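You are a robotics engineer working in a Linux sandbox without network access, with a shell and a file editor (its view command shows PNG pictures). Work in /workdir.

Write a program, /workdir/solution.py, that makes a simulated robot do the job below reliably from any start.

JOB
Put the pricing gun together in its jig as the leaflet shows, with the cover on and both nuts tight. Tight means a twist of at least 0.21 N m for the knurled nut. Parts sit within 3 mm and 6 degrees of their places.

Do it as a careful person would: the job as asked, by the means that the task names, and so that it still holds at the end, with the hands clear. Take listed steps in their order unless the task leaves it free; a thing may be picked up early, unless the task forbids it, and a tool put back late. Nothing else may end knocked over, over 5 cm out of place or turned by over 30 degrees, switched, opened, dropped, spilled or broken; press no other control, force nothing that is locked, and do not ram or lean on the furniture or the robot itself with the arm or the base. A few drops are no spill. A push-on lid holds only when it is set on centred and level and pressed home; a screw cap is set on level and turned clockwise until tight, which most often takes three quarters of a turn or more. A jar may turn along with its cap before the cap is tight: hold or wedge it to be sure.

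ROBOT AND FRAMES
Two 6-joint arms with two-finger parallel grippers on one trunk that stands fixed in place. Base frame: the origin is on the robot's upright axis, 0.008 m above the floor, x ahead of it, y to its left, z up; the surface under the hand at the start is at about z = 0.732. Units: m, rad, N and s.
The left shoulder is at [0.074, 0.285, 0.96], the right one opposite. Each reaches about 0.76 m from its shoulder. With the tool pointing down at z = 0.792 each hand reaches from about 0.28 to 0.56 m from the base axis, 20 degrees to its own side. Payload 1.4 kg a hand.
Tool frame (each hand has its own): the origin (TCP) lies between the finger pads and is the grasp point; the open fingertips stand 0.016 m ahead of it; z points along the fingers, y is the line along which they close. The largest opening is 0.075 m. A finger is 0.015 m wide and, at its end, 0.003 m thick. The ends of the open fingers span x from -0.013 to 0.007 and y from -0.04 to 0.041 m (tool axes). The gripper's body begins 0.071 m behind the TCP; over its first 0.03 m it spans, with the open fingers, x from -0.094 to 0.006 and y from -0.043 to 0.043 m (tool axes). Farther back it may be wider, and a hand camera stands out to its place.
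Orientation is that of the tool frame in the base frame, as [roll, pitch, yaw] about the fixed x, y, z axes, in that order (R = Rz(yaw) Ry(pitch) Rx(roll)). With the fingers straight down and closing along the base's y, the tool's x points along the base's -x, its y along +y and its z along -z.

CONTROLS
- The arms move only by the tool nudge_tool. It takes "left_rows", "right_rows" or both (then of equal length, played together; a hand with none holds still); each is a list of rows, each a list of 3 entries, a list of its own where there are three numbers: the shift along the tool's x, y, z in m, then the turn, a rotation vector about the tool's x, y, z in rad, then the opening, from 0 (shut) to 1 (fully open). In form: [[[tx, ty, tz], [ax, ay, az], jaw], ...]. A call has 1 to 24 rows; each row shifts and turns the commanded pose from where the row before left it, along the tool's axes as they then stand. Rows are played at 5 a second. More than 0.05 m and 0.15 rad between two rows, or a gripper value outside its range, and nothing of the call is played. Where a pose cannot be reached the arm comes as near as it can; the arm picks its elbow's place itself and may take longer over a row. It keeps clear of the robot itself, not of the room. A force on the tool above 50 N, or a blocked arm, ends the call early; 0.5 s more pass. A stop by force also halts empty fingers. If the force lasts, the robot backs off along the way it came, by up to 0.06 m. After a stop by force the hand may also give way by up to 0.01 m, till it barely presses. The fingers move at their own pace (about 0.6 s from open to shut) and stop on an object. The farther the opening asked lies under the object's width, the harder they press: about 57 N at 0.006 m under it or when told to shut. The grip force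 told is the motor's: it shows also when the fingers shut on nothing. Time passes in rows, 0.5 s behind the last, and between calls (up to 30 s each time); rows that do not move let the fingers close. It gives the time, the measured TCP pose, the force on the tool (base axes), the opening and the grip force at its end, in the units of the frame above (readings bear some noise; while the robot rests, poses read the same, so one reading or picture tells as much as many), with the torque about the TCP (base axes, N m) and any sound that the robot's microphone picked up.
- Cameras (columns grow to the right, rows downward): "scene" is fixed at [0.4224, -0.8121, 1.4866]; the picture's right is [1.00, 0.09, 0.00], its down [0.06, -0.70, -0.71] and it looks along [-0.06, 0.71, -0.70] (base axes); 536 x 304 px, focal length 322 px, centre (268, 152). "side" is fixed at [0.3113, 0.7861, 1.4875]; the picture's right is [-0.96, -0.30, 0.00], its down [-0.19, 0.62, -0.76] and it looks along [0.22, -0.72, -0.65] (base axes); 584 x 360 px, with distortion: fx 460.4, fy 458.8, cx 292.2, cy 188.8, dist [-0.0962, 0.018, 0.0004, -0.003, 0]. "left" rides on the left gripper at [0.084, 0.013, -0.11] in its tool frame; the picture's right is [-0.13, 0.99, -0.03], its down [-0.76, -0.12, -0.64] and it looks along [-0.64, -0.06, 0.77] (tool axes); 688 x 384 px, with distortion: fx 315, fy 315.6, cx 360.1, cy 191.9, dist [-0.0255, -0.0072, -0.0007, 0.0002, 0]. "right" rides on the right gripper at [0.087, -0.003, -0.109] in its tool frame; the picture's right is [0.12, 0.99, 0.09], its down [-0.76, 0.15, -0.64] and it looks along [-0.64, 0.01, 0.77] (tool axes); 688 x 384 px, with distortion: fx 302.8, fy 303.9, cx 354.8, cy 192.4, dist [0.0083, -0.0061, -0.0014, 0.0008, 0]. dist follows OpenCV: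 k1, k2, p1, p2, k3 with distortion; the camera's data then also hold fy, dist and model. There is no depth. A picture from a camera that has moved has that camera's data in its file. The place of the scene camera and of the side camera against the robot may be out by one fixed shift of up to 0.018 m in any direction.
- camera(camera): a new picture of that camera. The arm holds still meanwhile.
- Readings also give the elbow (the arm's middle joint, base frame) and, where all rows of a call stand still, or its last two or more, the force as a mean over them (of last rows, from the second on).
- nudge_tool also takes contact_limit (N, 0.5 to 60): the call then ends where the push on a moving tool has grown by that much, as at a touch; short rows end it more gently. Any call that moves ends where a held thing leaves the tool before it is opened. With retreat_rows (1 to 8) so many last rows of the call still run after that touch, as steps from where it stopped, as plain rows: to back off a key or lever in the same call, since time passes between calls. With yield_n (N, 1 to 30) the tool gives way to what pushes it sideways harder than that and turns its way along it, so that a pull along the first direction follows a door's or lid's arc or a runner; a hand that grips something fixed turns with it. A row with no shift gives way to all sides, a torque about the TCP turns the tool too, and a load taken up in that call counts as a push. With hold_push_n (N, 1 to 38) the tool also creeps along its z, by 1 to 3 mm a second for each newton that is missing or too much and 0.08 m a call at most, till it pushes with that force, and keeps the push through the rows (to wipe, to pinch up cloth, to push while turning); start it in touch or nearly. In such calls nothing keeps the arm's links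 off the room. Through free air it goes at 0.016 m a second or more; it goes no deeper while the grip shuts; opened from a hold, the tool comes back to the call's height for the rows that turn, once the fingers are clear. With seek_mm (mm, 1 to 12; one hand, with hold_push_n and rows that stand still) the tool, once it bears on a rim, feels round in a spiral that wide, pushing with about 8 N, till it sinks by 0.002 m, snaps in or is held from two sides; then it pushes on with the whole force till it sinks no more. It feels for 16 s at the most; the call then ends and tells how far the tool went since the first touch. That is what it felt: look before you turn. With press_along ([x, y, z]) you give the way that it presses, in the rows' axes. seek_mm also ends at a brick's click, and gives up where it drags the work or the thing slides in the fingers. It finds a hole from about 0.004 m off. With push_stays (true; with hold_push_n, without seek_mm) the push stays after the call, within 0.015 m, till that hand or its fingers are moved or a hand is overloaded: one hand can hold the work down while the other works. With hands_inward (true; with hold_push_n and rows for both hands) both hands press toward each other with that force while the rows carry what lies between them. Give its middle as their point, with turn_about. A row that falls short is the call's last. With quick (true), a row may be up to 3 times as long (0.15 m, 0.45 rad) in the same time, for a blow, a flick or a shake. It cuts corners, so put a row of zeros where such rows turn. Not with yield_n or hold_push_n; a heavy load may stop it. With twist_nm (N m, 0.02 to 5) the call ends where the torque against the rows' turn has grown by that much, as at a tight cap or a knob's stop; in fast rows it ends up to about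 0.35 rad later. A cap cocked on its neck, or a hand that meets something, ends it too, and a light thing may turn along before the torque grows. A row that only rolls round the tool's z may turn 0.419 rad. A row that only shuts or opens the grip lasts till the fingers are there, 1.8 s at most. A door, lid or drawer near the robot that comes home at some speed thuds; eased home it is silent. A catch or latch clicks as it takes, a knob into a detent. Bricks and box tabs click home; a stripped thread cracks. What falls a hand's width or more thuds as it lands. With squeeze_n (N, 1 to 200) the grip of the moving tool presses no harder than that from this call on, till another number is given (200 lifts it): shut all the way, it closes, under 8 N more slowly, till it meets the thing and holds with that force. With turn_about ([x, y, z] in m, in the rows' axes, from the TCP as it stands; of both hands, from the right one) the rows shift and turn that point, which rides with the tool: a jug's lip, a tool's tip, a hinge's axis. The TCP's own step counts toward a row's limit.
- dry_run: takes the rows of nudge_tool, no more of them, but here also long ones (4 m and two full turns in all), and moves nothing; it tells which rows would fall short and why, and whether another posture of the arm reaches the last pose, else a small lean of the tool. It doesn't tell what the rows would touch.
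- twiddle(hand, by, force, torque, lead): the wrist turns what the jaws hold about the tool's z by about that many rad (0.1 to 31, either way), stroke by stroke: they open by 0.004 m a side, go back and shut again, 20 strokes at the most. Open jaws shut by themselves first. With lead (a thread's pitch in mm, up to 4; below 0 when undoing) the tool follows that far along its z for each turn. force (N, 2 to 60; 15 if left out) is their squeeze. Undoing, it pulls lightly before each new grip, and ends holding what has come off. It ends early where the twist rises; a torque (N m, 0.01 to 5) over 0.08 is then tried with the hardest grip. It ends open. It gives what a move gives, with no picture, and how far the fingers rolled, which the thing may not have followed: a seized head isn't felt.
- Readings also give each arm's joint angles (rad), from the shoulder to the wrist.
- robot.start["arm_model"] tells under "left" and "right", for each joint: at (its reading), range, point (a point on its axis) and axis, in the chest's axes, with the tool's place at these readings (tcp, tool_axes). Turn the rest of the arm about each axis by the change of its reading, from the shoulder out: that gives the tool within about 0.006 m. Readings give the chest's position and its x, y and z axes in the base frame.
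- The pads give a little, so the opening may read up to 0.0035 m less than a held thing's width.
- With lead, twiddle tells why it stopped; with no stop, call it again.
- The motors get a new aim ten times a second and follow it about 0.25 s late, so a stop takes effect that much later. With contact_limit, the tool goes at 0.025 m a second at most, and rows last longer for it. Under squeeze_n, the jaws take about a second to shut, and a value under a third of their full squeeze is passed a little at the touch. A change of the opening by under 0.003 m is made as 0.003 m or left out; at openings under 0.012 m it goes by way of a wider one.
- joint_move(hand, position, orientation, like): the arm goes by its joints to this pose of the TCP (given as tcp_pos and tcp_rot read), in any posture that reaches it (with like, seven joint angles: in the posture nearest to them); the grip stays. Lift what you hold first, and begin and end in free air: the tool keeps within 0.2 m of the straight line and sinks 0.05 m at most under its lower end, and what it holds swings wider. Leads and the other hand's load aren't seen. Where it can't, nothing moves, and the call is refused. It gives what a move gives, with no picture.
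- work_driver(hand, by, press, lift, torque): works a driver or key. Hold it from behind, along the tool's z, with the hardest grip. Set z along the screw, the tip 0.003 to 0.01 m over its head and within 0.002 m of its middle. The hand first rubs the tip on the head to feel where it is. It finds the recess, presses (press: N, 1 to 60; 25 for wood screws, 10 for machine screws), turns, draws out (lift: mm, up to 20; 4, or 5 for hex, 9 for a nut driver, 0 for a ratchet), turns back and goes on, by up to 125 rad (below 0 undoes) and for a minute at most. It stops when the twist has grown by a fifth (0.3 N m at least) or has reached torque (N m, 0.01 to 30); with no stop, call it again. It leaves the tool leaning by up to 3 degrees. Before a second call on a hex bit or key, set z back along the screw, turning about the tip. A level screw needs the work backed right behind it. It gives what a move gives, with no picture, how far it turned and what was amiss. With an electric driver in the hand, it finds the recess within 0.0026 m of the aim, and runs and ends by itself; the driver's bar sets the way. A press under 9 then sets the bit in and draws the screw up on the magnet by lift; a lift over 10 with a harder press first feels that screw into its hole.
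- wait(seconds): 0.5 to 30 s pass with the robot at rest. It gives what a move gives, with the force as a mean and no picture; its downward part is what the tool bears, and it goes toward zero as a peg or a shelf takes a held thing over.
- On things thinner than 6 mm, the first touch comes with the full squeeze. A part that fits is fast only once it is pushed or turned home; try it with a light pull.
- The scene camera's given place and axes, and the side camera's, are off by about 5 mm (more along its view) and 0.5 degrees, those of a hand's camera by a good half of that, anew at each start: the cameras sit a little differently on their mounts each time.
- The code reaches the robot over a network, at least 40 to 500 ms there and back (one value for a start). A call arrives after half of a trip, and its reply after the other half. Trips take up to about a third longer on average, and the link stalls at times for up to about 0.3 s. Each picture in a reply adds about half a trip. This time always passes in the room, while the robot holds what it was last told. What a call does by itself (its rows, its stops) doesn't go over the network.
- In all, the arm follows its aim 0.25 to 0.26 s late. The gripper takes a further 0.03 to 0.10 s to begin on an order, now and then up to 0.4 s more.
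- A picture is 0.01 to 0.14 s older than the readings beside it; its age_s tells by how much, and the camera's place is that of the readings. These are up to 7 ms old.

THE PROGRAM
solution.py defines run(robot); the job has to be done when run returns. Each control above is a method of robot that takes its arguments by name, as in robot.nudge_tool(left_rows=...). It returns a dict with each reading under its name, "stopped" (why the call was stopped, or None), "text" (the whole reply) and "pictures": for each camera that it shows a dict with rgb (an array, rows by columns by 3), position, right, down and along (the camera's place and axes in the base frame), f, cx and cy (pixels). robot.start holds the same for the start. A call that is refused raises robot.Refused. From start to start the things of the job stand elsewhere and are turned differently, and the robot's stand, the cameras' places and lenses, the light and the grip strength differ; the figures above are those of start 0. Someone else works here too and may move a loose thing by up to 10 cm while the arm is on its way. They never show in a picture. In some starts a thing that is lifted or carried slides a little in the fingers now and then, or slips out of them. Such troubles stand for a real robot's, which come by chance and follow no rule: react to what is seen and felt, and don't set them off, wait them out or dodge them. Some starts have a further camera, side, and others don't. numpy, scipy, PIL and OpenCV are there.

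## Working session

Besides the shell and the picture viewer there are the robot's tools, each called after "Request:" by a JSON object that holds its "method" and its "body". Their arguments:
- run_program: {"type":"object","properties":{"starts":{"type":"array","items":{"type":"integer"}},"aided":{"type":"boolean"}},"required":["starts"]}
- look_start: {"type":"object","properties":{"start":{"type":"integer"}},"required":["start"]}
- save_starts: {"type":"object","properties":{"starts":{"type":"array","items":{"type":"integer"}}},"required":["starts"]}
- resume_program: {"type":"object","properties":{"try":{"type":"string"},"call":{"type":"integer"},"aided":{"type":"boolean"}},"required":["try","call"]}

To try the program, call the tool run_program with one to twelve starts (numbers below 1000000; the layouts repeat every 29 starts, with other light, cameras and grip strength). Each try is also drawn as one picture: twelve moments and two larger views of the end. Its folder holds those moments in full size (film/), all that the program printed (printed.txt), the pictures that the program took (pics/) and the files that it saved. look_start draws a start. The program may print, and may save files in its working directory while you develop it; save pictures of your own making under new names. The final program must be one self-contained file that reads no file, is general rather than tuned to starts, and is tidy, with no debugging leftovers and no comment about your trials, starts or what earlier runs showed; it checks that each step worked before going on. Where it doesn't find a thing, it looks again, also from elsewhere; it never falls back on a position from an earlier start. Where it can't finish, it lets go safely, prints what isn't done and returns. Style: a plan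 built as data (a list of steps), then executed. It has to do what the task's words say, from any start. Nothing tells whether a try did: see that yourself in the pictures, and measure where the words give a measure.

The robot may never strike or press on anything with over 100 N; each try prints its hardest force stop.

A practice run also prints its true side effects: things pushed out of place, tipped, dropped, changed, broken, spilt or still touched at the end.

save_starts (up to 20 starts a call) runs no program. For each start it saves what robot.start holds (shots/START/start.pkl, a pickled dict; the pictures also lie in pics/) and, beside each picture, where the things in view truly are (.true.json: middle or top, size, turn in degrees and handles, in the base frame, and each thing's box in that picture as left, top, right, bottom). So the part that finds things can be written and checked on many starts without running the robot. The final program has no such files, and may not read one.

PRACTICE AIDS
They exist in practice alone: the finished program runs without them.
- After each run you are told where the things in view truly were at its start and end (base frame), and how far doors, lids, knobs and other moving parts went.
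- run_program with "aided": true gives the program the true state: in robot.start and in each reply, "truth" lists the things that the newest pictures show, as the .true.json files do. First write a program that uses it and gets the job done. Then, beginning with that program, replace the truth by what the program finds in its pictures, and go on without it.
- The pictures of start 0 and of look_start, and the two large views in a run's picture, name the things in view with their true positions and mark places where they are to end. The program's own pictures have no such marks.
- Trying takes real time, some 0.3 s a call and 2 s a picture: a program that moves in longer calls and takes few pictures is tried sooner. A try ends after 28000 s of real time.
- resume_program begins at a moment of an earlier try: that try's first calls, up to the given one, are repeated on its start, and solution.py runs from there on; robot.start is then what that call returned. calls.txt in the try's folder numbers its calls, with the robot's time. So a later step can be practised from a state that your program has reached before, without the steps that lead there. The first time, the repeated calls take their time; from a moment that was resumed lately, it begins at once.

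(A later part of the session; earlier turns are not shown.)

```bash
cd /workdir && cat src/e_world.py src/e_x_find.py
```

```text
# ---------------------------------------------------------------- what is known about the work

WORK_AREA = np.array([[0.17, -0.6], [0.8, 0.6]])
TABLE_HEIGHT = 0.736
CELL = 1.5 * MM
MARGINS = {0: 30.0, 1: 10.0, 2: 4.0, 4: 1.2, 7: 0.4}


def level_grid(cell, height):
    x, y = (np.arange(*ends, cell) for ends in WORK_AREA.T)
    return np.stack(np.broadcast_arrays(x, y[:, None], height), -1)


def cells_of(points, image):
    """Flat indices of the points in a map of the work area."""
    column, row = np.moveaxis(np.round((points[..., :2] - WORK_AREA[0]) / CELL).astype(int), -1, 0)
    return np.ravel_multi_index((row, column), image.shape, mode="clip")


def disc(radius):
    return cv2.getStructuringElement(cv2.MORPH_ELLIPSE, (2 * radius + 1,) * 2)


def twists(frame, points, axes):
    """The steps that a frame makes when it is turned about each of the axes."""
    return np.hstack([np.cross(axes, frame[:3, 3] - points) @ frame[:3, :3], axes @ frame[:3, :3]]).T


def carried(doubt, source, frame):
    """A doubt about the source frame's pose, as a doubt about a frame that is fixed to it."""
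    axes = source[:3, :3].T
    steps = np.hstack([np.vstack([(axes @ frame[:3, :3]).T, np.zeros((3, 3))]), twists(frame, source[:3, 3], axes)])
    return steps @ doubt @ steps.T


class Thing:
    """A part: its pose where that is known, its seat once it is fitted, and what went wrong with it so far."""

    def __init__(self, kind):
        self.kind = kind
        self.frame = self.seat = self.last_place = None
        self.mistakes, self.shunned = [], []

    def lose(self, near):
        self.frame, self.seat, self.last_place = None, None, near[:3, 3]


class World:
    """The shell is the landmark: each picture of it improves its place, the parts' size and the arms' errors."""

    def __init__(self, rig):
        self.rig = rig
        self.size = MM
        self.shell = pose(UP * (TABLE_HEIGHT + BOARD_THICKNESS * MM))
        self.doubt, self.clutter = None, np.zeros(level_grid(CELL, 0).shape[:2], np.float32)
        self.sightings, self.board_colours = [], {}
        self.things = [Thing(kind) for kind in (COVER, TRIGGER, ROLL, HEAD, FEED, INK, GUIDE, NUT, NUT)]
        for arm in rig.arms:
            guess = inverse(arm.mount)
            doubt = carried(spread(0.0025, 0.0025, 0.0035, *[0.3 * DEG] * 3), np.eye(4), guess)
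            picture = Picture(rig.robot.start["pictures"][arm.hand])
            arm.mount = inverse(locate(picture, open_fingers(arm.hand), guess, doubt, MM).seen)

    @property
    def closed(self):
        return any(thing.kind is COVER and thing.seat for thing in self.things)

    @property
    def landmark(self):
        return CLOSED_GUN if self.closed else SHELL.shape

    def in_shell(self, x, y, z, yaw=0.0):
        return self.shell @ pose(np.array([x, y, z]) * self.size, turn(UP * yaw))

    def beyond_board(self, points):
        """How far the points lie outside the board's edge."""
        flat = apply(inverse(self.shell), points)[..., :2] / self.size
        return np.maximum(BOARD[0] - flat, flat - BOARD[2]).max(-1) * self.size

    def ground(self, points):
        return self.shell[2, 3] - BOARD_THICKNESS * self.size * (self.beyond_board(points) > 0)

    def shoot(self, arm):
        picture = Picture(self.rig.robot.camera(camera=arm.hand)["pictures"][arm.hand])
        picture.arm, picture.joints, picture.frame = arm, arm.joints, arm.tool @ arm.mount
        picture.set_reference(BOARD_COLOUR)
        for each, margin in ((self.rig.other(arm), 21), (arm, 7)):
            for piece in gripper_pieces(each.opening):
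                corners = apply(inverse(picture.frame) @ each.tool, piece)
                if corners[:, 2].min() > 0.02:
                    paint(picture.hidden, picture.project(corners), hull=True)
            picture.hidden = cv2.dilate(picture.hidden, np.ones((margin, margin), np.uint8))
        return picture

    def look(self, arm):
        picture = self.shoot(arm)
        self.anchor(picture)
        return picture

    def known(self, but=None):
        """The parts whose poses are known, brought up to date."""
        for thing in self.things:
            if thing.seat:
                thing.frame = self.in_shell(*thing.seat)
        for arm in self.rig.arms:
            if arm.held:
                arm.held.frame = arm.tool @ arm.hold
        return [thing for thing in self.things if thing is not but and thing.frame is not None]

    def blockers(self, picture, but=None):
        """The parts that may hide something in the picture."""
        return [(thing.kind.shape, inverse(picture.frame) @ thing.frame) for thing in self.known(but)
                if thing.kind is NUT or not self.closed]

    def effects(self, arm, joints, frame):
        """How a thing seems to step with each unknown, and the doubt that the joints' play leaves."""
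        _, points, axes = chain(arm.hand, joints + arm.errors[:6])
        by_joint = -twists(frame, points + arm.errors[6:], axes)
        first = 5 + 9 * self.rig.arms.index(arm)
        steps = np.zeros((6, 23))
        steps[:3, :3], steps[5, 3] = frame[:3, :3].T, 1
        steps[:3, 4] = (inverse(frame) @ arm.tool_at(joints) @ arm.mount)[:3, 3]
        steps[:, first:first + 6], steps[:3, first + 6:first + 9] = by_joint, -frame[:3, :3].T
        return steps, by_joint @ by_joint.T * JOINT_PLAY ** 2 + spread(*[0.5 * MM] * 3, *[0.1 * DEG] * 3)

    def anchor(self, picture):
        """Fits the landmark in the picture and, if it shows well, places the camera by it."""
        arm = picture.arm
        picture.frame = arm.tool_at(picture.joints) @ arm.mount
        self.balance(picture)
        guess = inverse(picture.frame) @ self.shell
        steps, play = self.effects(arm, picture.joints, self.shell)
        doubt = steps @ self.doubt @ steps.T + play + spread(MM, MM, 0, 0, 0, 0.4 * DEG)
        others = self.blockers(picture)
        fit = locate(picture, self.landmark, guess, doubt, self.size, others)
        if fit.support < 0.6 and fit.visible > 0.15:
            start = fit_silhouette(picture, self.landmark, guess, 4 * doubt, self.size, likeness(picture, "blue"), others)
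            fit = max(fit, Fit(picture, self.landmark, start, guess, 4 * doubt, self.size, others),
                      key=lambda each: each.support)
        picture.anchored = fit.support > 0.5 and fit.count > 40
        if picture.anchored:
            self.sightings = [old for old in self.sightings
                              if old[0] is not arm or np.abs(old[1] - picture.joints).max() > 0.04]
            self.sightings.append((arm, picture.joints, fit, self.size))
            picture.sighting = fit, self.size
            self.calibrate()
        picture.fit = fit  # DEV
        self.place(picture)

    def place(self, picture):
        """Sets the camera's pose, and the way from what it shows to the poses that its arm has to be given."""
        by_arm = picture.arm.tool_at(picture.joints) @ picture.arm.mount
        picture.frame = self.shell @ inverse(self.rescaled(*picture.sighting)) if picture.anchored else by_arm
        picture.to_arm = by_arm @ inverse(picture.frame)

    def balance(self, picture):
        """Takes the board's colour in the picture as the measure for all other colours."""
        grid = np.stack(np.meshgrid(*np.linspace(BOARD[0], BOARD[2], 50).T), -1).reshape(-1, 2)
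        pixels = picture.pixels(apply(self.shell, at_height(grid, 0) * self.size))
        pixels = pixels[picture.shows(pixels)]
        colours = sample(picture.soft, pixels) if len(pixels) else np.zeros((0, 3))
        colours = colours[colours.max(1) < 1.1 * colours[:, 1] + 4]
        if len(colours) > 25:
            self.board_colours[picture.arm] = np.median(colours, 0)
        picture.set_reference(self.board_colours.get(picture.arm, BOARD_COLOUR))

    def rescaled(self, fit, size):
        return pose(fit.seen[:3, 3] * self.size / size, fit.seen[:3, :3])

    def calibrate(self):
        sigmas = np.r_[0.02, 0.02, 0.01, 0.08, 0.025, np.tile(np.r_[[1.3 * DEG] * 3, [2.5 * DEG] * 3, [2 * MM] * 3], 2)]
        for _ in range(3):
            stiffness = np.diag(sigmas ** -2.0)
            pull = -stiffness @ np.r_[np.zeros(4), self.size / MM - 1, np.ravel([a.errors for a in self.rig.arms])]
            for arm, joints, fit, size in self.sightings:
                steps, play = self.effects(arm, joints, self.shell)
                miss = step_between(inverse(arm.tool_at(joints) @ arm.mount) @ self.shell, self.rescaled(fit, size))
                trust = fit.information @ np.linalg.inv(np.eye(6) + play @ fit.information)
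                stiffness += steps.T @ trust @ steps
                pull += steps.T @ trust @ miss
            self.doubt = np.linalg.inv(stiffness)
            change = self.doubt @ pull
            self.shell = shifted(self.shell, change[:3]) @ pose(rotation=turn(UP * change[3]))
            self.size *= 1 + change[4]
            for arm, more in zip(self.rig.arms, change[5:].reshape(2, 9)):
                arm.errors = arm.errors + more

    def map_clutter(self, pictures):
        """Notes how deep each cell lies within the places where no picture shows the bare table."""
        grid = level_grid(CELL, self.shell[2, 3] - BOARD_THICKNESS * self.size)
        beyond = self.beyond_board(grid)
        bare = (beyond < 0.005) | (Relief(self).heights[7] > self.shell[2, 3] + 0.002)
        for picture in pictures:
            pixels = picture.pixels(grid)
            shown = picture.shows(pixels) & (np.linalg.norm(grid - picture.frame[:3, 3], axis=2) < 0.65)
            tones = np.stack([sample(tone, pixels) for tone in picture.tones], -1)
            rim = shown & (np.abs(beyond - 0.03) < 0.02)
            if rim.sum() > 3000:
                light, red, blue = np.moveaxis(tones - np.median(tones[rim], 0), 2, 0)
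                plain = shown & (np.hypot(1.5 * red, blue) < 0.11) & (np.abs(light + 0.2) < 0.5)
                bare |= cv2.blur(plain.astype(np.float32), (11, 11)) > 0.75
        taken = cv2.dilate(cv2.erode((~bare).astype(np.uint8), disc(7)), disc(17))
        self.clutter = cv2.distanceTransform(taken, cv2.DIST_L2, 3) * CELL


class Relief:
    """The height of everything known on the table, widened by several margins."""

    def __init__(self, world, but=None):
        heights = world.ground(level_grid(CELL, 0)).astype(np.float32)
        solids = [(SHELL.shape, world.shell), (JIG, world.shell)]
        solids += [(thing.kind.shape, thing.frame) for thing in world.known(but)]
        for shape, frame in solids:
            for outline, low, high in shape.prisms + [(ring(*each[:3]), *each[3:]) for each in shape.cylinders]:
                ends = [apply(frame, at_height(outline, z) * world.size) for z in (low, high)]
                mask = np.zeros(heights.shape, np.uint8)
                paint_prism(mask, *((end[:, :2] - WORK_AREA[0]) / CELL for end in ends))
                np.maximum(heights, np.max(ends, (0, 1))[2], out=heights, where=mask > 0)
        self.heights = {margin: cv2.dilate(heights, disc(margin)) for margin in MARGINS}
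        self.clutter = world.clutter

    def under(self, points, margin=0):
        return self.heights[margin].ravel()[cells_of(points, self.clutter)]

    def crowding(self, points, aloof=0):
        """A cost for each set of points that comes near something; aloof points also want room beneath them."""
        cells = cells_of(points, self.clutter)
        total = 120 * self.clutter.ravel()[cells].max(-1)
        for margin, cost in MARGINS.items():
            total += cost * np.any(points[..., 2] - aloof * margin * CELL < self.heights[margin].ravel()[cells], -1)
        return total


# ---------------------------------------------------------------- finding parts

RECOGNISED, SUSPECTED = 0.5, 0.25


def matches(picture, kind, grid, scale):
    """For each cell of a level grid: if it shows, how well the kind's colour and outline match there, and at what yaw."""
    in_camera = apply(inverse(picture.frame), grid)
    pixels = picture.project(in_camera)
    steep = np.linalg.norm(in_camera, axis=2) < 2.6 * (picture.frame[2, 3] - grid[..., 2]) + 0.08
    shown = (picture.shows(pixels) & (in_camera[..., 2] > 0.05) & steep).astype(np.float32)
    patches, reds = (sample(likeness(picture, colour), pixels) * shown for colour in (kind.colour, "red"))
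    light = sample(picture.tones[0], pixels)
    half = int(1.1 * kind.extent * scale) + 5

    def stencil(outline):
        mask = np.zeros((2 * half + 1,) * 2, np.float32)
        paint(mask, outline @ turn(UP * yaw)[:2, :2].T * scale + half)
        return mask

    def mean(image, mask):
        return cv2.filter2D(image, -1, mask / mask.sum(), borderType=cv2.BORDER_CONSTANT)

    best, best_yaw = np.zeros(shown.shape, np.float32), np.zeros(shown.shape)
    for yaw in np.arange(0, 360, 360 if kind.round else 12) * DEG:
        inner = stencil(kind.outline)
        outer = cv2.dilate(inner, np.ones((9, 9))) - cv2.dilate(inner, np.ones((3, 3)))
        hole = stencil(ring(*kind.marks[0]) * 0.7) * kind.round if kind.marks else 0
        face = mean(patches, inner - hole)
        match = face - mean(patches + 0.4 * (1 - shown), outer)
        if kind.round:
            match = np.minimum(match, 0.5) * (0.5 + 4 * (mean(light, inner - hole) - mean(light, hole))).clip(0.2, 1.5)
        if kind is HEAD:
            match = 0.5 * match + 2 * face * (mean(reds, stencil(ring(*kind.marks[2]))) - 3 * mean(reds, outer))
        best_yaw[match > best] = yaw
        best = np.maximum(best, match)
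    return mean(shown, stencil(ring(0, 0, kind.extent))) ** 4, best, best_yaw


def spots(pictures, kind, ground, size):
    """Rough poses of the kind on which the pictures agree, the likeliest first, each with the picture to check it in."""
    cell = float(np.clip(kind.extent / 8, 1.5, 4.0)) * MM
    grid = level_grid(cell, ground + kind.height * size)
    shown, match, yaw = map(np.array, zip(*(matches(picture, kind, grid, size / cell) for picture in pictures)))
    nearness = np.array([1 / np.linalg.norm(grid - picture.frame[:3, 3], axis=2) for picture in pictures])
    slack = int(0.009 / cell) + 1
    nearby = ndimage.maximum_filter(match, (1, 2 * slack + 1, 2 * slack + 1))
    weights = (shown + 0.3 * nearby) * nearness ** 2
    agreed = cv2.blur(np.sum(nearby * weights, 0) / (weights.sum(0) + 3), (slack, slack))
    while agreed.max() > 0.03:
        row, column = np.unravel_index(agreed.argmax(), agreed.shape)
        around = cv2.circle(np.zeros(agreed.shape), (int(column), int(row)), 2 * slack, 1, -1)
        best = np.unravel_index((match * (shown + 0.1) * nearness ** 2 * around).argmax(), match.shape)
        yield agreed[row, column], pose([*grid[best[1:]][:2], ground], turn(UP * yaw[best])), pictures[best[0]]
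        agreed[around > 0] = 0
        cv2.circle(agreed, (int(best[2]), int(best[1])), slack + int(min(kind.extent + 6, 60) * size / cell), 0, -1)


def rested(world, picture, kind, frame):
    """The pose moved along the line of sight till the part touches the board or the table."""
    sight = frame[:3, 3] - picture.frame[:3, 3]
    hull = apply(frame, kind.hull * world.size)
    shifts = np.arange(-0.03, 0.03, 0.0002)[:, None] * sight / -sight[2]
    gaps = ((hull + shifts[:, None])[..., 2] - world.ground(hull + shifts[:, None])).min(1)
    return shifted(frame, shifts[np.argmax(gaps <= 0)])


def resemblance(picture, kind, fit, size):
    """From 0 to 1: the edges agree, enough of them show, and the top is even and of the right colour."""
    face = at_height(inset(kind.outline, min(kind.extent / 3.3, 5)), kind.height)
    pixels = picture.project(apply(fit.seen, face * size))
    pixels = pixels[picture.shows(pixels)]
    if len(pixels) < 2:
        return 0.0
    colour, light = sample(likeness(picture, kind.colour), pixels).mean(), sample(picture.tones[0], pixels)
    score = fit.support * min(max(fit.visible / 0.7, fit.count / 100), 1) * min(0.7 + 2 * colour, 1)
    if kind.round:
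        hole = picture.project(apply(fit.seen, at_height(ring(*kind.marks[0]) * 0.55, kind.height) * size))
        depth = light.mean() - np.percentile(sample(picture.tones[0], hole), 30)
        score *= np.clip(0.6 + 3 * depth, 0.5, 1) * np.clip(1.25 - 2.5 * light.std(), 0.6, 1)
    if kind is HEAD:
        dot = picture.project(apply(fit.seen, at_height(ring(*kind.marks[2][:2], 2.5), kind.height) * size))
        score *= min(0.5 + sample(likeness(picture, "red"), dot).mean(), 1)
    return score


def uneven(world, thing, frame):
    """Whether there is anything near that the part might be propped up on."""
    relief, hull = Relief(world, but=thing), apply(frame, thing.kind.hull * world.size)
    return relief.under(hull, 7).max() > relief.under(hull).min() + 0.002 or np.abs(world.beyond_board(hull)).min() < 0.01


def inspect(world, picture, thing, rough):
    """Fits a loose part near a rough pose, lying flat or else propped up; gives a score and the pose."""
    kind, size = thing.kind, world.size
    others, to_camera = world.blockers(picture, but=thing), inverse(picture.frame)
    top = apply(rough, UP * kind.height * size)

    def fitted(frame, *sigmas):
        fit = locate(picture, kind.shape, to_camera @ frame, spread(*sigmas), size, others)
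        return resemblance(picture, kind, fit, size), picture.frame @ fit.seen

    fits, spin = [(0, rough)], 1e-3 if kind.round else 0.1
    for drop in (0, BOARD_THICKNESS * size):
        level = world.shell[2, 3] - drop
        frame = pose([*picture.on_level(picture.pixels(top), level + kind.height * size)[0, :2], level],
                     turn(UP * yaw_of(rough)))
        beyond = world.beyond_board(apply(frame, kind.hull * size))
        if beyond.min() > -6 * MM if drop else beyond.mean() < 6 * MM:
            for yaw in {TRIGGER: (0, 180), HEAD: (0, 90, 180, 270)}.get(kind, (0,)):
                fits.append(fitted(stepped(frame, [0, 0, 0, 0, 0, yaw * DEG]), 3 * MM, 3 * MM, 0.7 * MM, 0.006, 0.006, spin))
    score, frame = max(fits, key=lambda each: each[0])
    if score < 0.8 and uneven(world, thing, frame):
        steepest = min(0.5, 9 / kind.extent)
        for lean in np.vstack([ring(0, 0, steepest * 0.5, 4), ring(0, 0, steepest, 7)]):
            axes = turn([*lean, 0]) @ turn(UP * yaw_of(frame))
            guess = rested(world, picture, kind, pose(top - axes[:, 2] * kind.height * size, axes))
            more, propped = fitted(guess, 3 * MM, 3 * MM, 2 * MM, steepest / 4, steepest / 4, spin)
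            fits.append((more - 0.07, rested(world, picture, kind, propped)))
    return max(fits, key=lambda each: each[0])


def covers(world, kind, frame, point):
    x, y, _ = apply(inverse(frame), point) / world.size
    return cv2.pointPolygonTest(kind.outline.astype(np.float32), (x, y), True) > -3


def find(world, pictures, thing):
    """Looks for a loose part in the pictures and notes its pose if it is there; gives the places where it may be."""
    kind, found = thing.kind, [(0, None)]
    taken = [(other.kind, other.frame) for other in world.known(but=thing)] + [(SHELL, world.shell)]

    def free(frame):
        return not any(covers(world, *other, frame[:3, 3]) for other in taken)

    for match, rough, picture in islice((spot for spot in spots(pictures, kind, world.shell[2, 3], world.size)
                                         if free(spot[1])), 5):
        bonus = 0.6 * min(match, 0.3) - 0.18
        if found[0][0] > 0.9 + bonus:
            break
        score, frame = inspect(world, picture, thing, rough)
        if free(frame):
            found.append((score + bonus - 0.08 * sum(distance(frame, old) < 0.012 for old in thing.mistakes), frame))
            found.sort(key=lambda each: -each[0])
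    thing.frame = found[0][1] if found[0][0] > RECOGNISED else None
    thing.score = found[0][0]  # DEV
    note("find", kind.name, [round(float(s), 2) for s, _ in found[:3]], None if found[0][1] is None else (found[0][1][:3, 3] * 1e3, round(yaw_of(found[0][1]) / DEG), round(lean_of(found[0][1]) / DEG)))  # DEV
    return [frame[:3, 3] for score, frame in found if score > SUSPECTED]


def height_over(world, picture, thing, seat):
    """How high a part stands right over its seat; infinite if the picture does not show it there."""
    frame, slack = world.in_shell(*seat), 0.35 * MM if picture.anchored else 2 * MM
    doubt = spread(slack, slack, 4 * MM, *[min(0.01, 0.5 / thing.kind.extent)] * 3)
    fit = locate(picture, thing.kind.shape, inverse(picture.frame) @ frame, doubt, world.size, world.blockers(picture, thing))
    note("  over", thing.kind.name, fit.support, fit.count, step_between(frame, picture.frame @ fit.seen) / np.repeat([MM, DEG], 3), picture.anchored)  # DEV
    return (picture.frame @ fit.seen)[2, 3] - frame[2, 3] if fit.support > 0.5 and fit.count > 20 else np.inf


def held_pose(world, picture):
    """The pose of the part in the hand that took the picture. If it has slid in the fingers, its hold is renewed."""
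    arm = picture.arm
    guess, tool = inverse(arm.mount) @ arm.hold, picture.frame @ inverse(arm.mount)
    pinch = pose(apply(tool, PAD), pointing(heading_of(tool), 0.0))

    def fitted(*sigmas):
        return locate(picture, arm.held.kind.shape, guess, carried(spread(*sigmas), pinch, tool @ arm.hold), world.size)

    fit = fitted(2 * MM, 0.7 * MM, 0.8 * MM, 0.4 * DEG, DEG, DEG)
    note("  hold", fit.support, fit.visible, step_between(np.eye(4), arm.mount @ fit.seen @ inverse(arm.hold)) / np.repeat([MM, DEG], 3))  # DEV
    if fit.support < 0.75:
        slid = fitted(3.5 * MM, 0.7 * MM, 2.5 * MM, DEG, 5 * DEG, DEG)
        note("  slid?", slid.merit, fit.merit, slid.shift, step_between(np.eye(4), arm.mount @ slid.seen @ inverse(arm.hold)) / np.repeat([MM, DEG], 3))  # DEV
        if slid.merit > max(fit.merit + 0.12, 0.55) and slid.shift > 1.5:
            note("  SLID")  # DEV
            fit, arm.hold = slid, arm.mount @ slid.seen
    return picture.frame @ fit.seen
```

```bash
cd /workdir && cat src/c_vision.py tl.py lib.py
```

```text
# ---------------------------------------------------------------- pictures

class Picture:
    """A camera picture with its lens; points are given in the camera's own frame."""

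    def __init__(self, data):
        self.rgb = np.asarray(data["rgb"], np.uint8)
        self.height, self.width = self.rgb.shape[:2]
        self.focal = np.array([data["f"], data.get("fy", data["f"])], float)
        self.centre = np.array([data["cx"], data["cy"]], float) - 0.5
        self.lens = np.array(data.get("dist", np.zeros(5)), float)
        left, _, right = np.linalg.svd(np.column_stack([data["right"], data["down"], data["along"]]))
        self.frame = pose(data["position"], left @ right)
        self.soft = cv2.GaussianBlur(self.rgb.astype(np.float32), (0, 0), 0.7)
        self.level = cv2.GaussianBlur(self.soft.mean(2), (0, 0), 2.0) + 25
        self.hidden = np.zeros((self.height, self.width), np.uint8)
        self.maps = {}
        self.tones = None

    def set_reference(self, colour):
        """Keeps lightness, redness and blueness as logarithms against a colour."""
        red, green, blue = np.moveaxis(np.log((self.soft + 8) / (np.float32(colour) + 8)), 2, 0)
        self.tones = (red + green + blue) / 3, red - green, blue - green

    def edge_maps(self, blur):
        """For eight directions, how clearly an edge runs at or near each pixel."""
        if blur not in self.maps and blur == 0:
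            right, down = (cv2.Sobel(self.soft, cv2.CV_32F, i, 1 - i, scale=1 / 8) for i in (1, 0))
            xx, xy, yy = (np.einsum("ijk,ijk->ij", a, b) for a, b in ((right, right), (right, down), (down, down)))
            slopes = np.sqrt(np.abs([xx * float(c * c) + xy * float(2 * c * s) + yy * float(s * s)
                                     for c, s in ring(0, 0, 1, 16)[:8]])) / self.level
            clear = np.maximum(slopes - np.roll(slopes, 4, 0) - 0.015, 0)
            self.maps[0] = clear / (clear + 0.07)
        elif blur not in self.maps:
            disc = cv2.getStructuringElement(cv2.MORPH_ELLIPSE, (2 * (blur // 2) + 1,) * 2)
            self.maps[blur] = np.array([cv2.GaussianBlur(cv2.dilate(m, disc), (0, 0), blur * 0.7)
                                        for m in self.edge_maps(0)])
        return self.maps[blur]

    def project(self, points):
        depth = np.maximum(points[..., 2], 1e-3)
        x, y = (np.clip(points[..., i] / depth, -1.7, 1.7) for i in (0, 1))
        k1, k2, p1, p2, k3 = self.lens
        r2 = x * x + y * y
        near = np.minimum(r2, 2.6)
        gain = 1 + near * (k1 + near * (k2 + near * k3))
        bent = np.stack([x * gain + 2 * p1 * x * y + p2 * (r2 + 2 * x * x),
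                         y * gain + p1 * (r2 + 2 * y * y) + 2 * p2 * x * y], -1)
        return bent * self.focal + self.centre

    def pixels(self, world_points):
        return self.project(apply(inverse(self.frame), world_points))

    def rays(self, pixels):
        flat = (np.asarray(pixels, float).reshape(-1, 1, 2) - self.centre) / self.focal
        flat = cv2.undistortPoints(flat, np.eye(3), self.lens)[:, 0]
        return np.column_stack([flat, np.ones(len(flat))])

    def on_level(self, pixels, height):
        """Where the pixels' rays meet a level plane, in the base frame."""
        rays = self.rays(pixels) @ self.frame[:3, :3].T
        return self.frame[:3, 3] + rays * ((height - self.frame[2, 3]) / np.minimum(rays[:, 2:], -0.02))

    def shows(self, pixels, border=3):
        column, row = np.round(pixels[..., 0]).astype(int), np.round(pixels[..., 1]).astype(int)
        inside = (column >= border) & (column < self.width - border) & (row >= border) & (row < self.height - border)
        return inside & (self.hidden[row.clip(0, self.height - 1), column.clip(0, self.width - 1)] == 0)


def likeness(picture, colour):
    """How much each pixel looks like the named colour, from 0 to 1."""
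    light, red, blue = picture.tones
    if colour in ("pale", "dark"):
        plain = (2 - np.hypot(red - 0.11, blue - 0.02) / 0.11).clip(0, 1)
        return plain * (light * (2.5 if colour == "pale" else -1.6)).clip(0, 1)
    return {"blue": lambda: (blue - red - 0.15) * 4, "purple": lambda: (np.minimum(red, blue) - 0.1) * 5,
            "red": lambda: (red + np.minimum(0.45 * blue, -blue) - 0.35) * 4,
            "orange": lambda: (np.minimum(red, -1.5 * blue) - 0.25) * 2}[colour]().clip(0, 1)


def sample(image, pixels):
    grid = np.asarray(pixels, np.float32).reshape(len(pixels), -1, 2)
    values = cv2.remap(image, grid[..., 0], grid[..., 1], cv2.INTER_LINEAR, borderMode=cv2.BORDER_REPLICATE)
    return values.reshape(np.shape(pixels)[:-1] + image.shape[2:])


def paint(mask, pixels, hull=False):
    corners = np.round(np.asarray(pixels) * 8).astype(np.int32)
    cv2.fillPoly(mask, [cv2.convexHull(corners) if hull else corners], 1, cv2.LINE_8, 3)


def paint_prism(mask, foot, top):
    paint(mask, top)
    for i in range(len(top)):
        paint(mask, [foot[i - 1], foot[i], top[i], top[i - 1]])


# ---------------------------------------------------------------- shapes

def ring(x, y, radius, count=24):
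    angles = np.arange(count) * 2 * np.pi / count
    return np.column_stack([x + radius * np.cos(angles), y + radius * np.sin(angles)])


def at_height(outline, z):
    return np.column_stack([outline, np.full(len(outline), z)])


def inset(outline, depth):
    """A counter-clockwise outline moved inward."""
    along = unit(np.roll(outline, -1, 0) - outline)
    after = np.column_stack([-along[:, 1], along[:, 0]])
    before = np.roll(after, 1, 0)
    return outline + depth * (before + after) / (1 + np.sum(before * after, 1, keepdims=True))


class Shape:
    """Upright prisms and cylinders, in mm, with the edges that a camera can see on them."""

    def __init__(self, spacing=2.0):
        self.spacing = spacing
        self.points, self.tangents = np.zeros((0, 3)), np.zeros((0, 3))
        self.prisms, self.cylinders = [], []

    def add_edge(self, points, tangents):
        self.points = np.vstack([self.points, points])
        self.tangents = np.vstack([self.tangents, unit(np.broadcast_to(tangents, np.shape(points)))])

    def path(self, corners):
        for start, end in zip(corners[:-1], corners[1:]):
            count = max(1, int(np.linalg.norm(end - start) / self.spacing + 0.37))
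            self.add_edge(start + np.outer((np.arange(count) + 0.5) / count, end - start), end - start)
        return self

    def circle(self, x, y, z, radius):
        around = ring(0, 0, 1, max(12, int(7 * radius / self.spacing)))
        self.add_edge(at_height(around * radius + [x, y], z), at_height(around[:, ::-1] * [-1, 1], 0))
        return self

    def cylinder(self, x, y, radius, low, high):
        self.cylinders.append((x, y, radius, low, high))
        return self.circle(x, y, low, radius).circle(x, y, high, radius)

    def prism(self, outline, low, high, edges=True):
        outline = np.array(outline, float)
        self.prisms.append((outline, low, high))
        for z in (low, high) if edges else ():
            self.path(at_height(np.vstack([outline, outline[:1]]), z))
        return self

    def uprights(self, corners, low, high):
        for x, y in corners:
            self.path(np.array([[x, y, low], [x, y, high]], float))
        return self

    def edges(self, eye):
        """Edge points and their tangents, with the cylinders' flanks as they are seen from the eye."""
        points, tangents = [self.points], [self.tangents]
        for x, y, radius, low, high in self.cylinders:
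            away = np.hypot(eye[0] - x, eye[1] - y)
            count = int((high - low) / min(self.spacing, 2.0) + 0.37)
            heights = low + (np.arange(count) + 0.5) * (high - low) / max(count, 1)
            for side in (-1, 1):
                angle = np.arctan2(eye[1] - y, eye[0] - x) + side * np.arccos(min(radius / away, 1))
                flank = [x + radius * np.cos(angle), y + radius * np.sin(angle)]
                points.append(np.column_stack([np.tile(flank, (count, 1)), heights]))
                tangents.append(np.tile(UP, (count, 1)))
        return np.vstack(points), np.vstack(tangents)

    def blocks(self, points, eye, grow=-0.1):
        """Which of the points this shape hides from the eye."""
        way = eye - points
        rise = np.where(np.abs(way[:, 2]) < 1e-6, 1e-6, way[:, 2])
        blocked = np.zeros(len(points), bool)

        def within(low, high):
            ends = np.sort([(low - grow - points[:, 2]) / rise, (high + grow - points[:, 2]) / rise], 0).clip(0, 1)
            index = np.flatnonzero((ends[1] > ends[0]) & ~blocked)
            start = points[index, :2] + way[index, :2] * ends[0, index, None]
            return index, start, way[index, :2] * (ends[1] - ends[0])[index, None]

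        for x, y, radius, low, high in self.cylinders:
            index, start, run = within(low, high)
            share = (np.sum(([x, y] - start) * run, 1) / (np.sum(run * run, 1) + 1e-12)).clip(0, 1)
            blocked[index] = np.linalg.norm(start + run * share[:, None] - [x, y], axis=1) < radius + grow
        for outline, low, high in self.prisms:
            index, start, run = within(low, high)
            corners = inset(outline, -grow)
            sides = np.roll(corners, -1, 0) - corners
            offset, run = corners - start[:, None], run[:, None] + 1e-9
            slant = cross2(run, sides) + 1e-12
            on_ray, on_side = cross2(offset, sides) / slant, cross2(offset, run) / slant
            ahead = (on_side >= 0) & (on_side < 1) & (on_ray > 0)
            blocked[index] = np.any(ahead & (on_ray < 1), 1) | (ahead.sum(1) % 2 == 1)
        return blocked

    def silhouette(self, picture, seen, size):
        """The pixels that the shape covers; seen is its pose in the camera's frame."""
        mask = np.zeros((picture.height, picture.width), np.uint8)
        for outline, low, high in self.prisms:
            paint_prism(mask, *(picture.project(apply(seen, at_height(outline, z) * size)) for z in (low, high)))
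        for x, y, radius, low, high in self.cylinders:
            rims = np.vstack([at_height(ring(x, y, radius), z) for z in (low, high)])
            paint(mask, picture.project(apply(seen, rims * size)), hull=True)
        return mask


# ---------------------------------------------------------------- fitting shapes to pictures

class Outline:
    """The visible edge points of a shape in a picture; others are (shape, pose in the camera) that may hide it."""

    def __init__(self, picture, shape, seen, size, others=()):
        eye = inverse(seen)[:3, 3] / size
        points, tangents = shape.edges(eye)
        index = np.flatnonzero(~shape.blocks(points, eye))
        self.possible = len(index)
        in_camera = apply(seen, points[index] * size)
        keep = (in_camera[:, 2] > 0.03) & picture.shows(picture.project(in_camera))
        for other, other_seen in others:
            back = inverse(other_seen)
            keep[keep] = ~other.blocks(apply(back, in_camera[keep]) / size, back[:3, 3] / size, grow=1.2)
        self.picture, self.index = picture, index[keep]
        self.points, self.tangents = points[self.index] * size, tangents[self.index]

    def place(self, seen):
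        """Pixels, edge normals, and how far each point moves along its normal with a step of the pose."""
        in_camera = apply(seen, self.points)
        pixels = self.picture.project(in_camera)
        flow = np.stack([self.picture.project(in_camera + 1e-5 * axis) - pixels for axis in seen[:3, :3].T], 1) * 1e5
        normals = unit(np.einsum("nij,ni->nj", flow, self.tangents))[:, ::-1] * [-1, 1]
        by_shift = np.einsum("nij,nj->ni", flow, normals)
        return pixels, normals, np.hstack([by_shift, np.cross(self.points, by_shift)])


def profiles(image, pixels, normals, reach):
    """The image's slope across each edge point, at offsets along the normal."""
    offsets = np.arange(-reach - 1, reach + 1.01, 0.5)
    across = pixels[:, None] + offsets[:, None] * normals[:, None]
    along = (normals[:, ::-1] * [-1, 1])[:, None]
    values = sum(sample(image, across + k * along) for k in (-1.0, 0.0, 1.0)) / 3
    return offsets[1:-1], values[:, 2:] - values[:, :-2]


def nearest_peaks(offsets, slopes, width, enough):
    """For each profile the offset and height of the best peak, near ones preferred."""
    left, middle, right = slopes[:, :-2], slopes[:, 1:-1], slopes[:, 2:]
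    merit = np.tanh(middle / enough) * np.exp(-0.5 * (offsets[1:-1] / width) ** 2)
    merit = np.where((middle >= left) & (middle > right), merit, 0)
    best = (np.arange(len(slopes)), merit.argmax(1))
    between = 0.5 * (left[best] - right[best]) / np.minimum(left[best] - 2 * middle[best] + right[best], -1e-9)
    return offsets[1:-1][best[1]] + 0.5 * between.clip(-1, 1), np.where(merit[best] > 0, middle[best], 0)


def find_edges(picture, pixels, normals, reach):
    offsets, slopes = profiles(picture.soft, pixels, normals, reach)
    contrast = np.linalg.norm(slopes, axis=2) / sample(picture.level, pixels)[:, None]
    misses, heights = nearest_peaks(offsets, contrast, reach * 0.6, 0.15)
    return misses, ((heights - 0.02) / 0.07).clip(0, 1)


def robust_step(jacobian, misses, weights, width, noise, off_prior, stiffness):
    step = np.zeros(6)
    for _ in range(4):
        trust = weights / (1 + ((misses - jacobian @ step) / width) ** 2) ** 2 / noise ** 2
        information = jacobian.T @ (jacobian * trust[:, None])
        step = np.linalg.solve(information + stiffness, jacobian.T @ (trust * misses) - stiffness @ off_prior)
    return step, information


def fit_silhouette(picture, shape, guess, doubt, size, likeness, others=(), reaches=(24, 14, 8, 5, 3)):
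    """Pulls the shape's outer contour onto the border of the region that has its colour."""
    seen, stiffness = guess, np.linalg.inv(doubt)
    for reach in reaches:
        outline = Outline(picture, shape, seen, size, others)
        if len(outline.points) < 8:
            break
        pixels, normals, jacobian = outline.place(seen)
        mask = shape.silhouette(picture, seen, size).astype(np.float32)
        inward = np.round(sample(mask, pixels + 1.8 * normals) - sample(mask, pixels - 1.8 * normals))
        offsets, slopes = profiles(likeness, pixels, normals, reach)
        slopes = slopes * inward[:, None] * picture.shows(pixels[:, None] + offsets[:, None] * normals[:, None])
        misses, heights = nearest_peaks(offsets, slopes, reach * 0.8, 0.3)
        step, _ = robust_step(jacobian, misses, ((heights - 0.04) / 0.1).clip(0, 1), reach * 0.6,
                              max(1.0, reach / 3), step_between(guess, seen), stiffness)
        seen = stepped(seen, step)
    return seen


class Fit:
    """A shape's pose in the camera's frame, refined on its edges; shift is how many pixels it is from the prior."""

    def __init__(self, picture, shape, start, prior, doubt, size, others=(), reaches=(3, 2, 2, 1.5)):
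        self.seen, self.information = start, np.zeros((6, 6))
        self.support = self.visible = self.count = self.merit = self.shift = 0
        outline = Outline(picture, shape, start, size, others)
        if len(outline.points) < 8:
            return
        stiffness = np.linalg.inv(doubt)
        for reach in reaches:
            pixels, normals, jacobian = outline.place(self.seen)
            misses, weights = find_edges(picture, pixels, normals, reach)
            step, self.information = robust_step(jacobian, misses, weights, reach * 0.6, 0.8,
                                                 step_between(prior, self.seen), stiffness)
            self.seen = stepped(self.seen, step)
        agreeing = np.minimum(2 * weights, 1) * (np.abs(misses - jacobian @ step) < 0.7)
        self.count, self.support = agreeing.sum(), agreeing.mean()
        self.visible = len(agreeing) / outline.possible
        off_prior = step_between(prior, self.seen)
        self.merit = self.support - 0.004 * off_prior @ stiffness @ off_prior
        self.shift = np.sqrt(np.mean((jacobian @ off_prior) ** 2))


def search(picture, shape, guess, doubt, size, others=()):
    """Poses near the guess at which the shape's edges lie on edges of the picture, the best first."""
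    outline = Outline(picture, shape, guess, size, others)
    if len(outline.points) < 8:
        return [guess]
    random = np.random.default_rng(0)
    chosen = random.permutation(len(outline.points))[:220]
    pixels, normals, _ = (values[chosen] for values in outline.place(guess))
    direction = np.round(np.arctan2(normals[:, 1], normals[:, 0]) * 8 / np.pi).astype(int) % 8
    root = np.linalg.cholesky(doubt)
    flow = np.array([(picture.project(apply(stepped(guess, 1e-3 * step), outline.points[chosen])) - pixels).ravel()
                     for step in root.T]) * 1e3
    sway, modes = np.linalg.eigh(flow @ flow.T / len(pixels))
    sway = np.sqrt(np.maximum(sway, 1e-9))
    flow = (modes.T @ flow).astype(np.float32)

    def merits(tries, blur):
        spots = (pixels + 0.5 + (tries.astype(np.float32) @ flow).reshape(len(tries), -1, 2)).astype(np.int32)
        hits = picture.edge_maps(blur)[direction, spots[..., 1].clip(0, picture.height - 1),
                                       spots[..., 0].clip(0, picture.width - 1)]
        return hits.mean(1) - 0.003 * np.sum(tries ** 2, 1)

    tries = random.normal(size=(2500, 6)) * np.where(sway > 2, 1.4, 0.5)
    for blur in (8, 4, 4, 2, 2, 0, 0)[0 if sway[-1] > 10 else 2 if sway[-1] > 4 else 4:]:
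        best = tries[np.argsort(-merits(tries, blur))[:200]]
        leaders = []
        while len(best) and len(leaders) < 10:
            leaders.append(best[0])
            best = best[np.linalg.norm((best - best[0]) * sway, axis=1) > max(blur, 2.0)]
        jitter = np.minimum(0.6, max(blur, 1.2) * 0.6 / sway)
        tries = np.vstack([leaders, np.repeat(leaders, 70, 0) + random.normal(size=(70 * len(leaders), 6)) * jitter])
    return [stepped(guess, root @ modes @ leader) for leader in leaders]


def locate(picture, shape, guess, doubt, size, others=()):
    """The best fit of a shape near a guess, whose error has the covariance doubt."""
    starts = search(picture, shape, guess, doubt, size, others)[:3]
    return max((Fit(picture, shape, start, guess, doubt, size, others) for start in starts), key=lambda fit: fit.merit)
import json,glob,pickle,numpy as np,cv2
def truth(s):
    out={}
    for f in glob.glob(f'shots/{s}/pics/*.true.json'):
        for t in json.load(open(f))['things']:
            out[(t['name'],tuple(t.get('centre',t.get('top',[]))))]=t
    return list(out.values())
def start(s): return pickle.load(open(f'shots/{s}/start.pkl','rb'))
def sheet(ims,cols,path,scale=1):
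    h=max(i.shape[0] for i in ims);w=max(i.shape[1] for i in ims)
    rows=(len(ims)+cols-1)//cols
    S=np.zeros((rows*h,cols*w,3),np.uint8)
    for k,i in enumerate(ims):
        if i.ndim==2: i=cv2.cvtColor(i,cv2.COLOR_GRAY2BGR)
        S[k//cols*h:k//cols*h+i.shape[0],k%cols*w:k%cols*w+i.shape[1]]=i
    if scale!=1:S=cv2.resize(S,None,fx=scale,fy=scale,interpolation=cv2.INTER_CUBIC if scale>1 else cv2.INTER_AREA)
    cv2.imwrite(path,S)
def pics(run):
    L=pickle.load(open(glob.glob(f'runs/{run:03d}_*/log.pkl')[0],'rb'));out=[];last=None
    for k,e in enumerate(L):
        o=e[2]
        if 'left_tcp_pos' in o: last=o
        if e[0]=='camera':
            c=e[1]['camera'];out.append(dict(o['pictures'][c],cam=c,k=k,read=last,truth=o.get('truth')))
    return out
def bgr(p): return np.ascontiguousarray(p['rgb'][...,::-1])
def lab(im,t): cv2.putText(im,str(t),(3,16),0,0.6,(0,255,255),1,cv2.LINE_AA); return im
def crop(im,cx,cy,w,h,k):
    M=np.array([[k,0,-(cx-w/2)*k],[0,k,-(cy-h/2)*k]],float)
    return cv2.warpAffine(im,M,(int(w*k),int(h*k)),flags=cv2.INTER_CUBIC)
def load(run):
    d=run if '/' in run else 'runs/'+run
    L=pickle.load(open(d+'/log.pkl','rb'));F=[f for f in sorted(glob.glob(d+'/pics/*.png'),key=lambda f:int(f.split('/')[-1].split('_')[0])) if '/000_' not in f];i=0
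    for c,p in L[0][2]['pictures'].items(): p['file']=f'{d}/pics/000_{c}.png'
    for e in L[1:]:
        for c,p in e[2]['pictures'].items(): p['file']=F[i];assert c in F[i];i+=1
    return L
def withrgb(o): return dict(o,pictures={c:dict(p,rgb=cv2.imread(p['file'])[...,::-1].copy()) for c,p in o['pictures'].items()})
class Done(Exception): pass
class Replay:
    class Refused(Exception): pass
    def __init__(s,run,until=10**9): s.L=load(run);s.k=0;s.start=withrgb(s.L[0][2]);s.until=until
    def __getattr__(s,n):
        def call(**k):
            s.k+=1
            if s.k>=len(s.L) or s.k>s.until or s.L[s.k][0]!=n: raise Done(s.k)
            return withrgb(s.L[s.k][2])
        return call
def film(run,ks,cols=3,scale=0.75,path='v/a.png'):
    L=load(run);sheet([lab(cv2.imread(p['file']),k) for k in ks if k<len(L) for p in L[k][2]['pictures'].values()],cols,path,scale)
def zoom(run,ks,cols=4,c=(350,215),w=150,h=130,k=2.4,path='v/a.png',gamma=1):
    L=load(run);sheet([lab(crop((255*(cv2.imread(p['file'])/255)**gamma).astype(np.uint8),*c,w,h,k),i) for i in ks for p in L[i][2]['pictures'].values()],cols,path)
import glob as _g
for _f in sorted(_g.glob('/workdir/src/*.py')): exec(compile(open(_f).read(),_f,'exec'))
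from tl import *
np.set_printoptions(precision=3,suppress=True,linewidth=170)
def draw(pic,items,size,k=2,box=None,im=None):
    if im is None:
        im=np.ascontiguousarray(pic.rgb[...,::-1])
    x0,y0,w,h=box or (0,0,pic.width,pic.height)
    im=cv2.warpAffine(im,np.array([[k,0,-x0*k],[0,k,-y0*k]],float),(int(w*k),int(h*k)),flags=cv2.INTER_CUBIC)
    for n,(sh,seen) in enumerate(items):
        o=Outline(pic,sh,seen,size)
        if len(o.points)==0: continue
        for u in (o.place(seen)[0]-[x0,y0])*k: cv2.circle(im,(int(u[0]*8),int(u[1]*8)),6,[(0,255,255),(0,255,0),(255,0,255)][n%3],-1,cv2.LINE_AA,3)
    return im
KINDS={'print head':HEAD,'ink roller':INK,'feed wheel':FEED,'price label roll':ROLL,'guide roller':GUIDE,'trigger lever':TRIGGER,'pricing gun cover':COVER,'knurled nut':NUT}
def true_things(W,T):
    sh=[t for t in T if t['name']=='pricing gun shell'][0]
    S=pose([*sh['centre'][:2],sh['foot_top_z'][0]],turn(UP*sh['yaw']*DEG));C=W.shell@inverse(S)
    return [(KINDS[t['name']],C@pose(np.array(t['centre'])-UP*KINDS[t['name']].height*W.size/2,turn(UP*t['yaw']*DEG)),t) for t in T if t['name'] in KINDS]
def all_truth(L):
    out={}
    for e in L:
        for t in e[2].get('truth') or []: out[(t['name'],tuple(np.round(t.get('centre',[0]),2)) if 'nut' in t['name'] else 0)]=t
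    return list(out.values())
def note(*a): print(*a)
```

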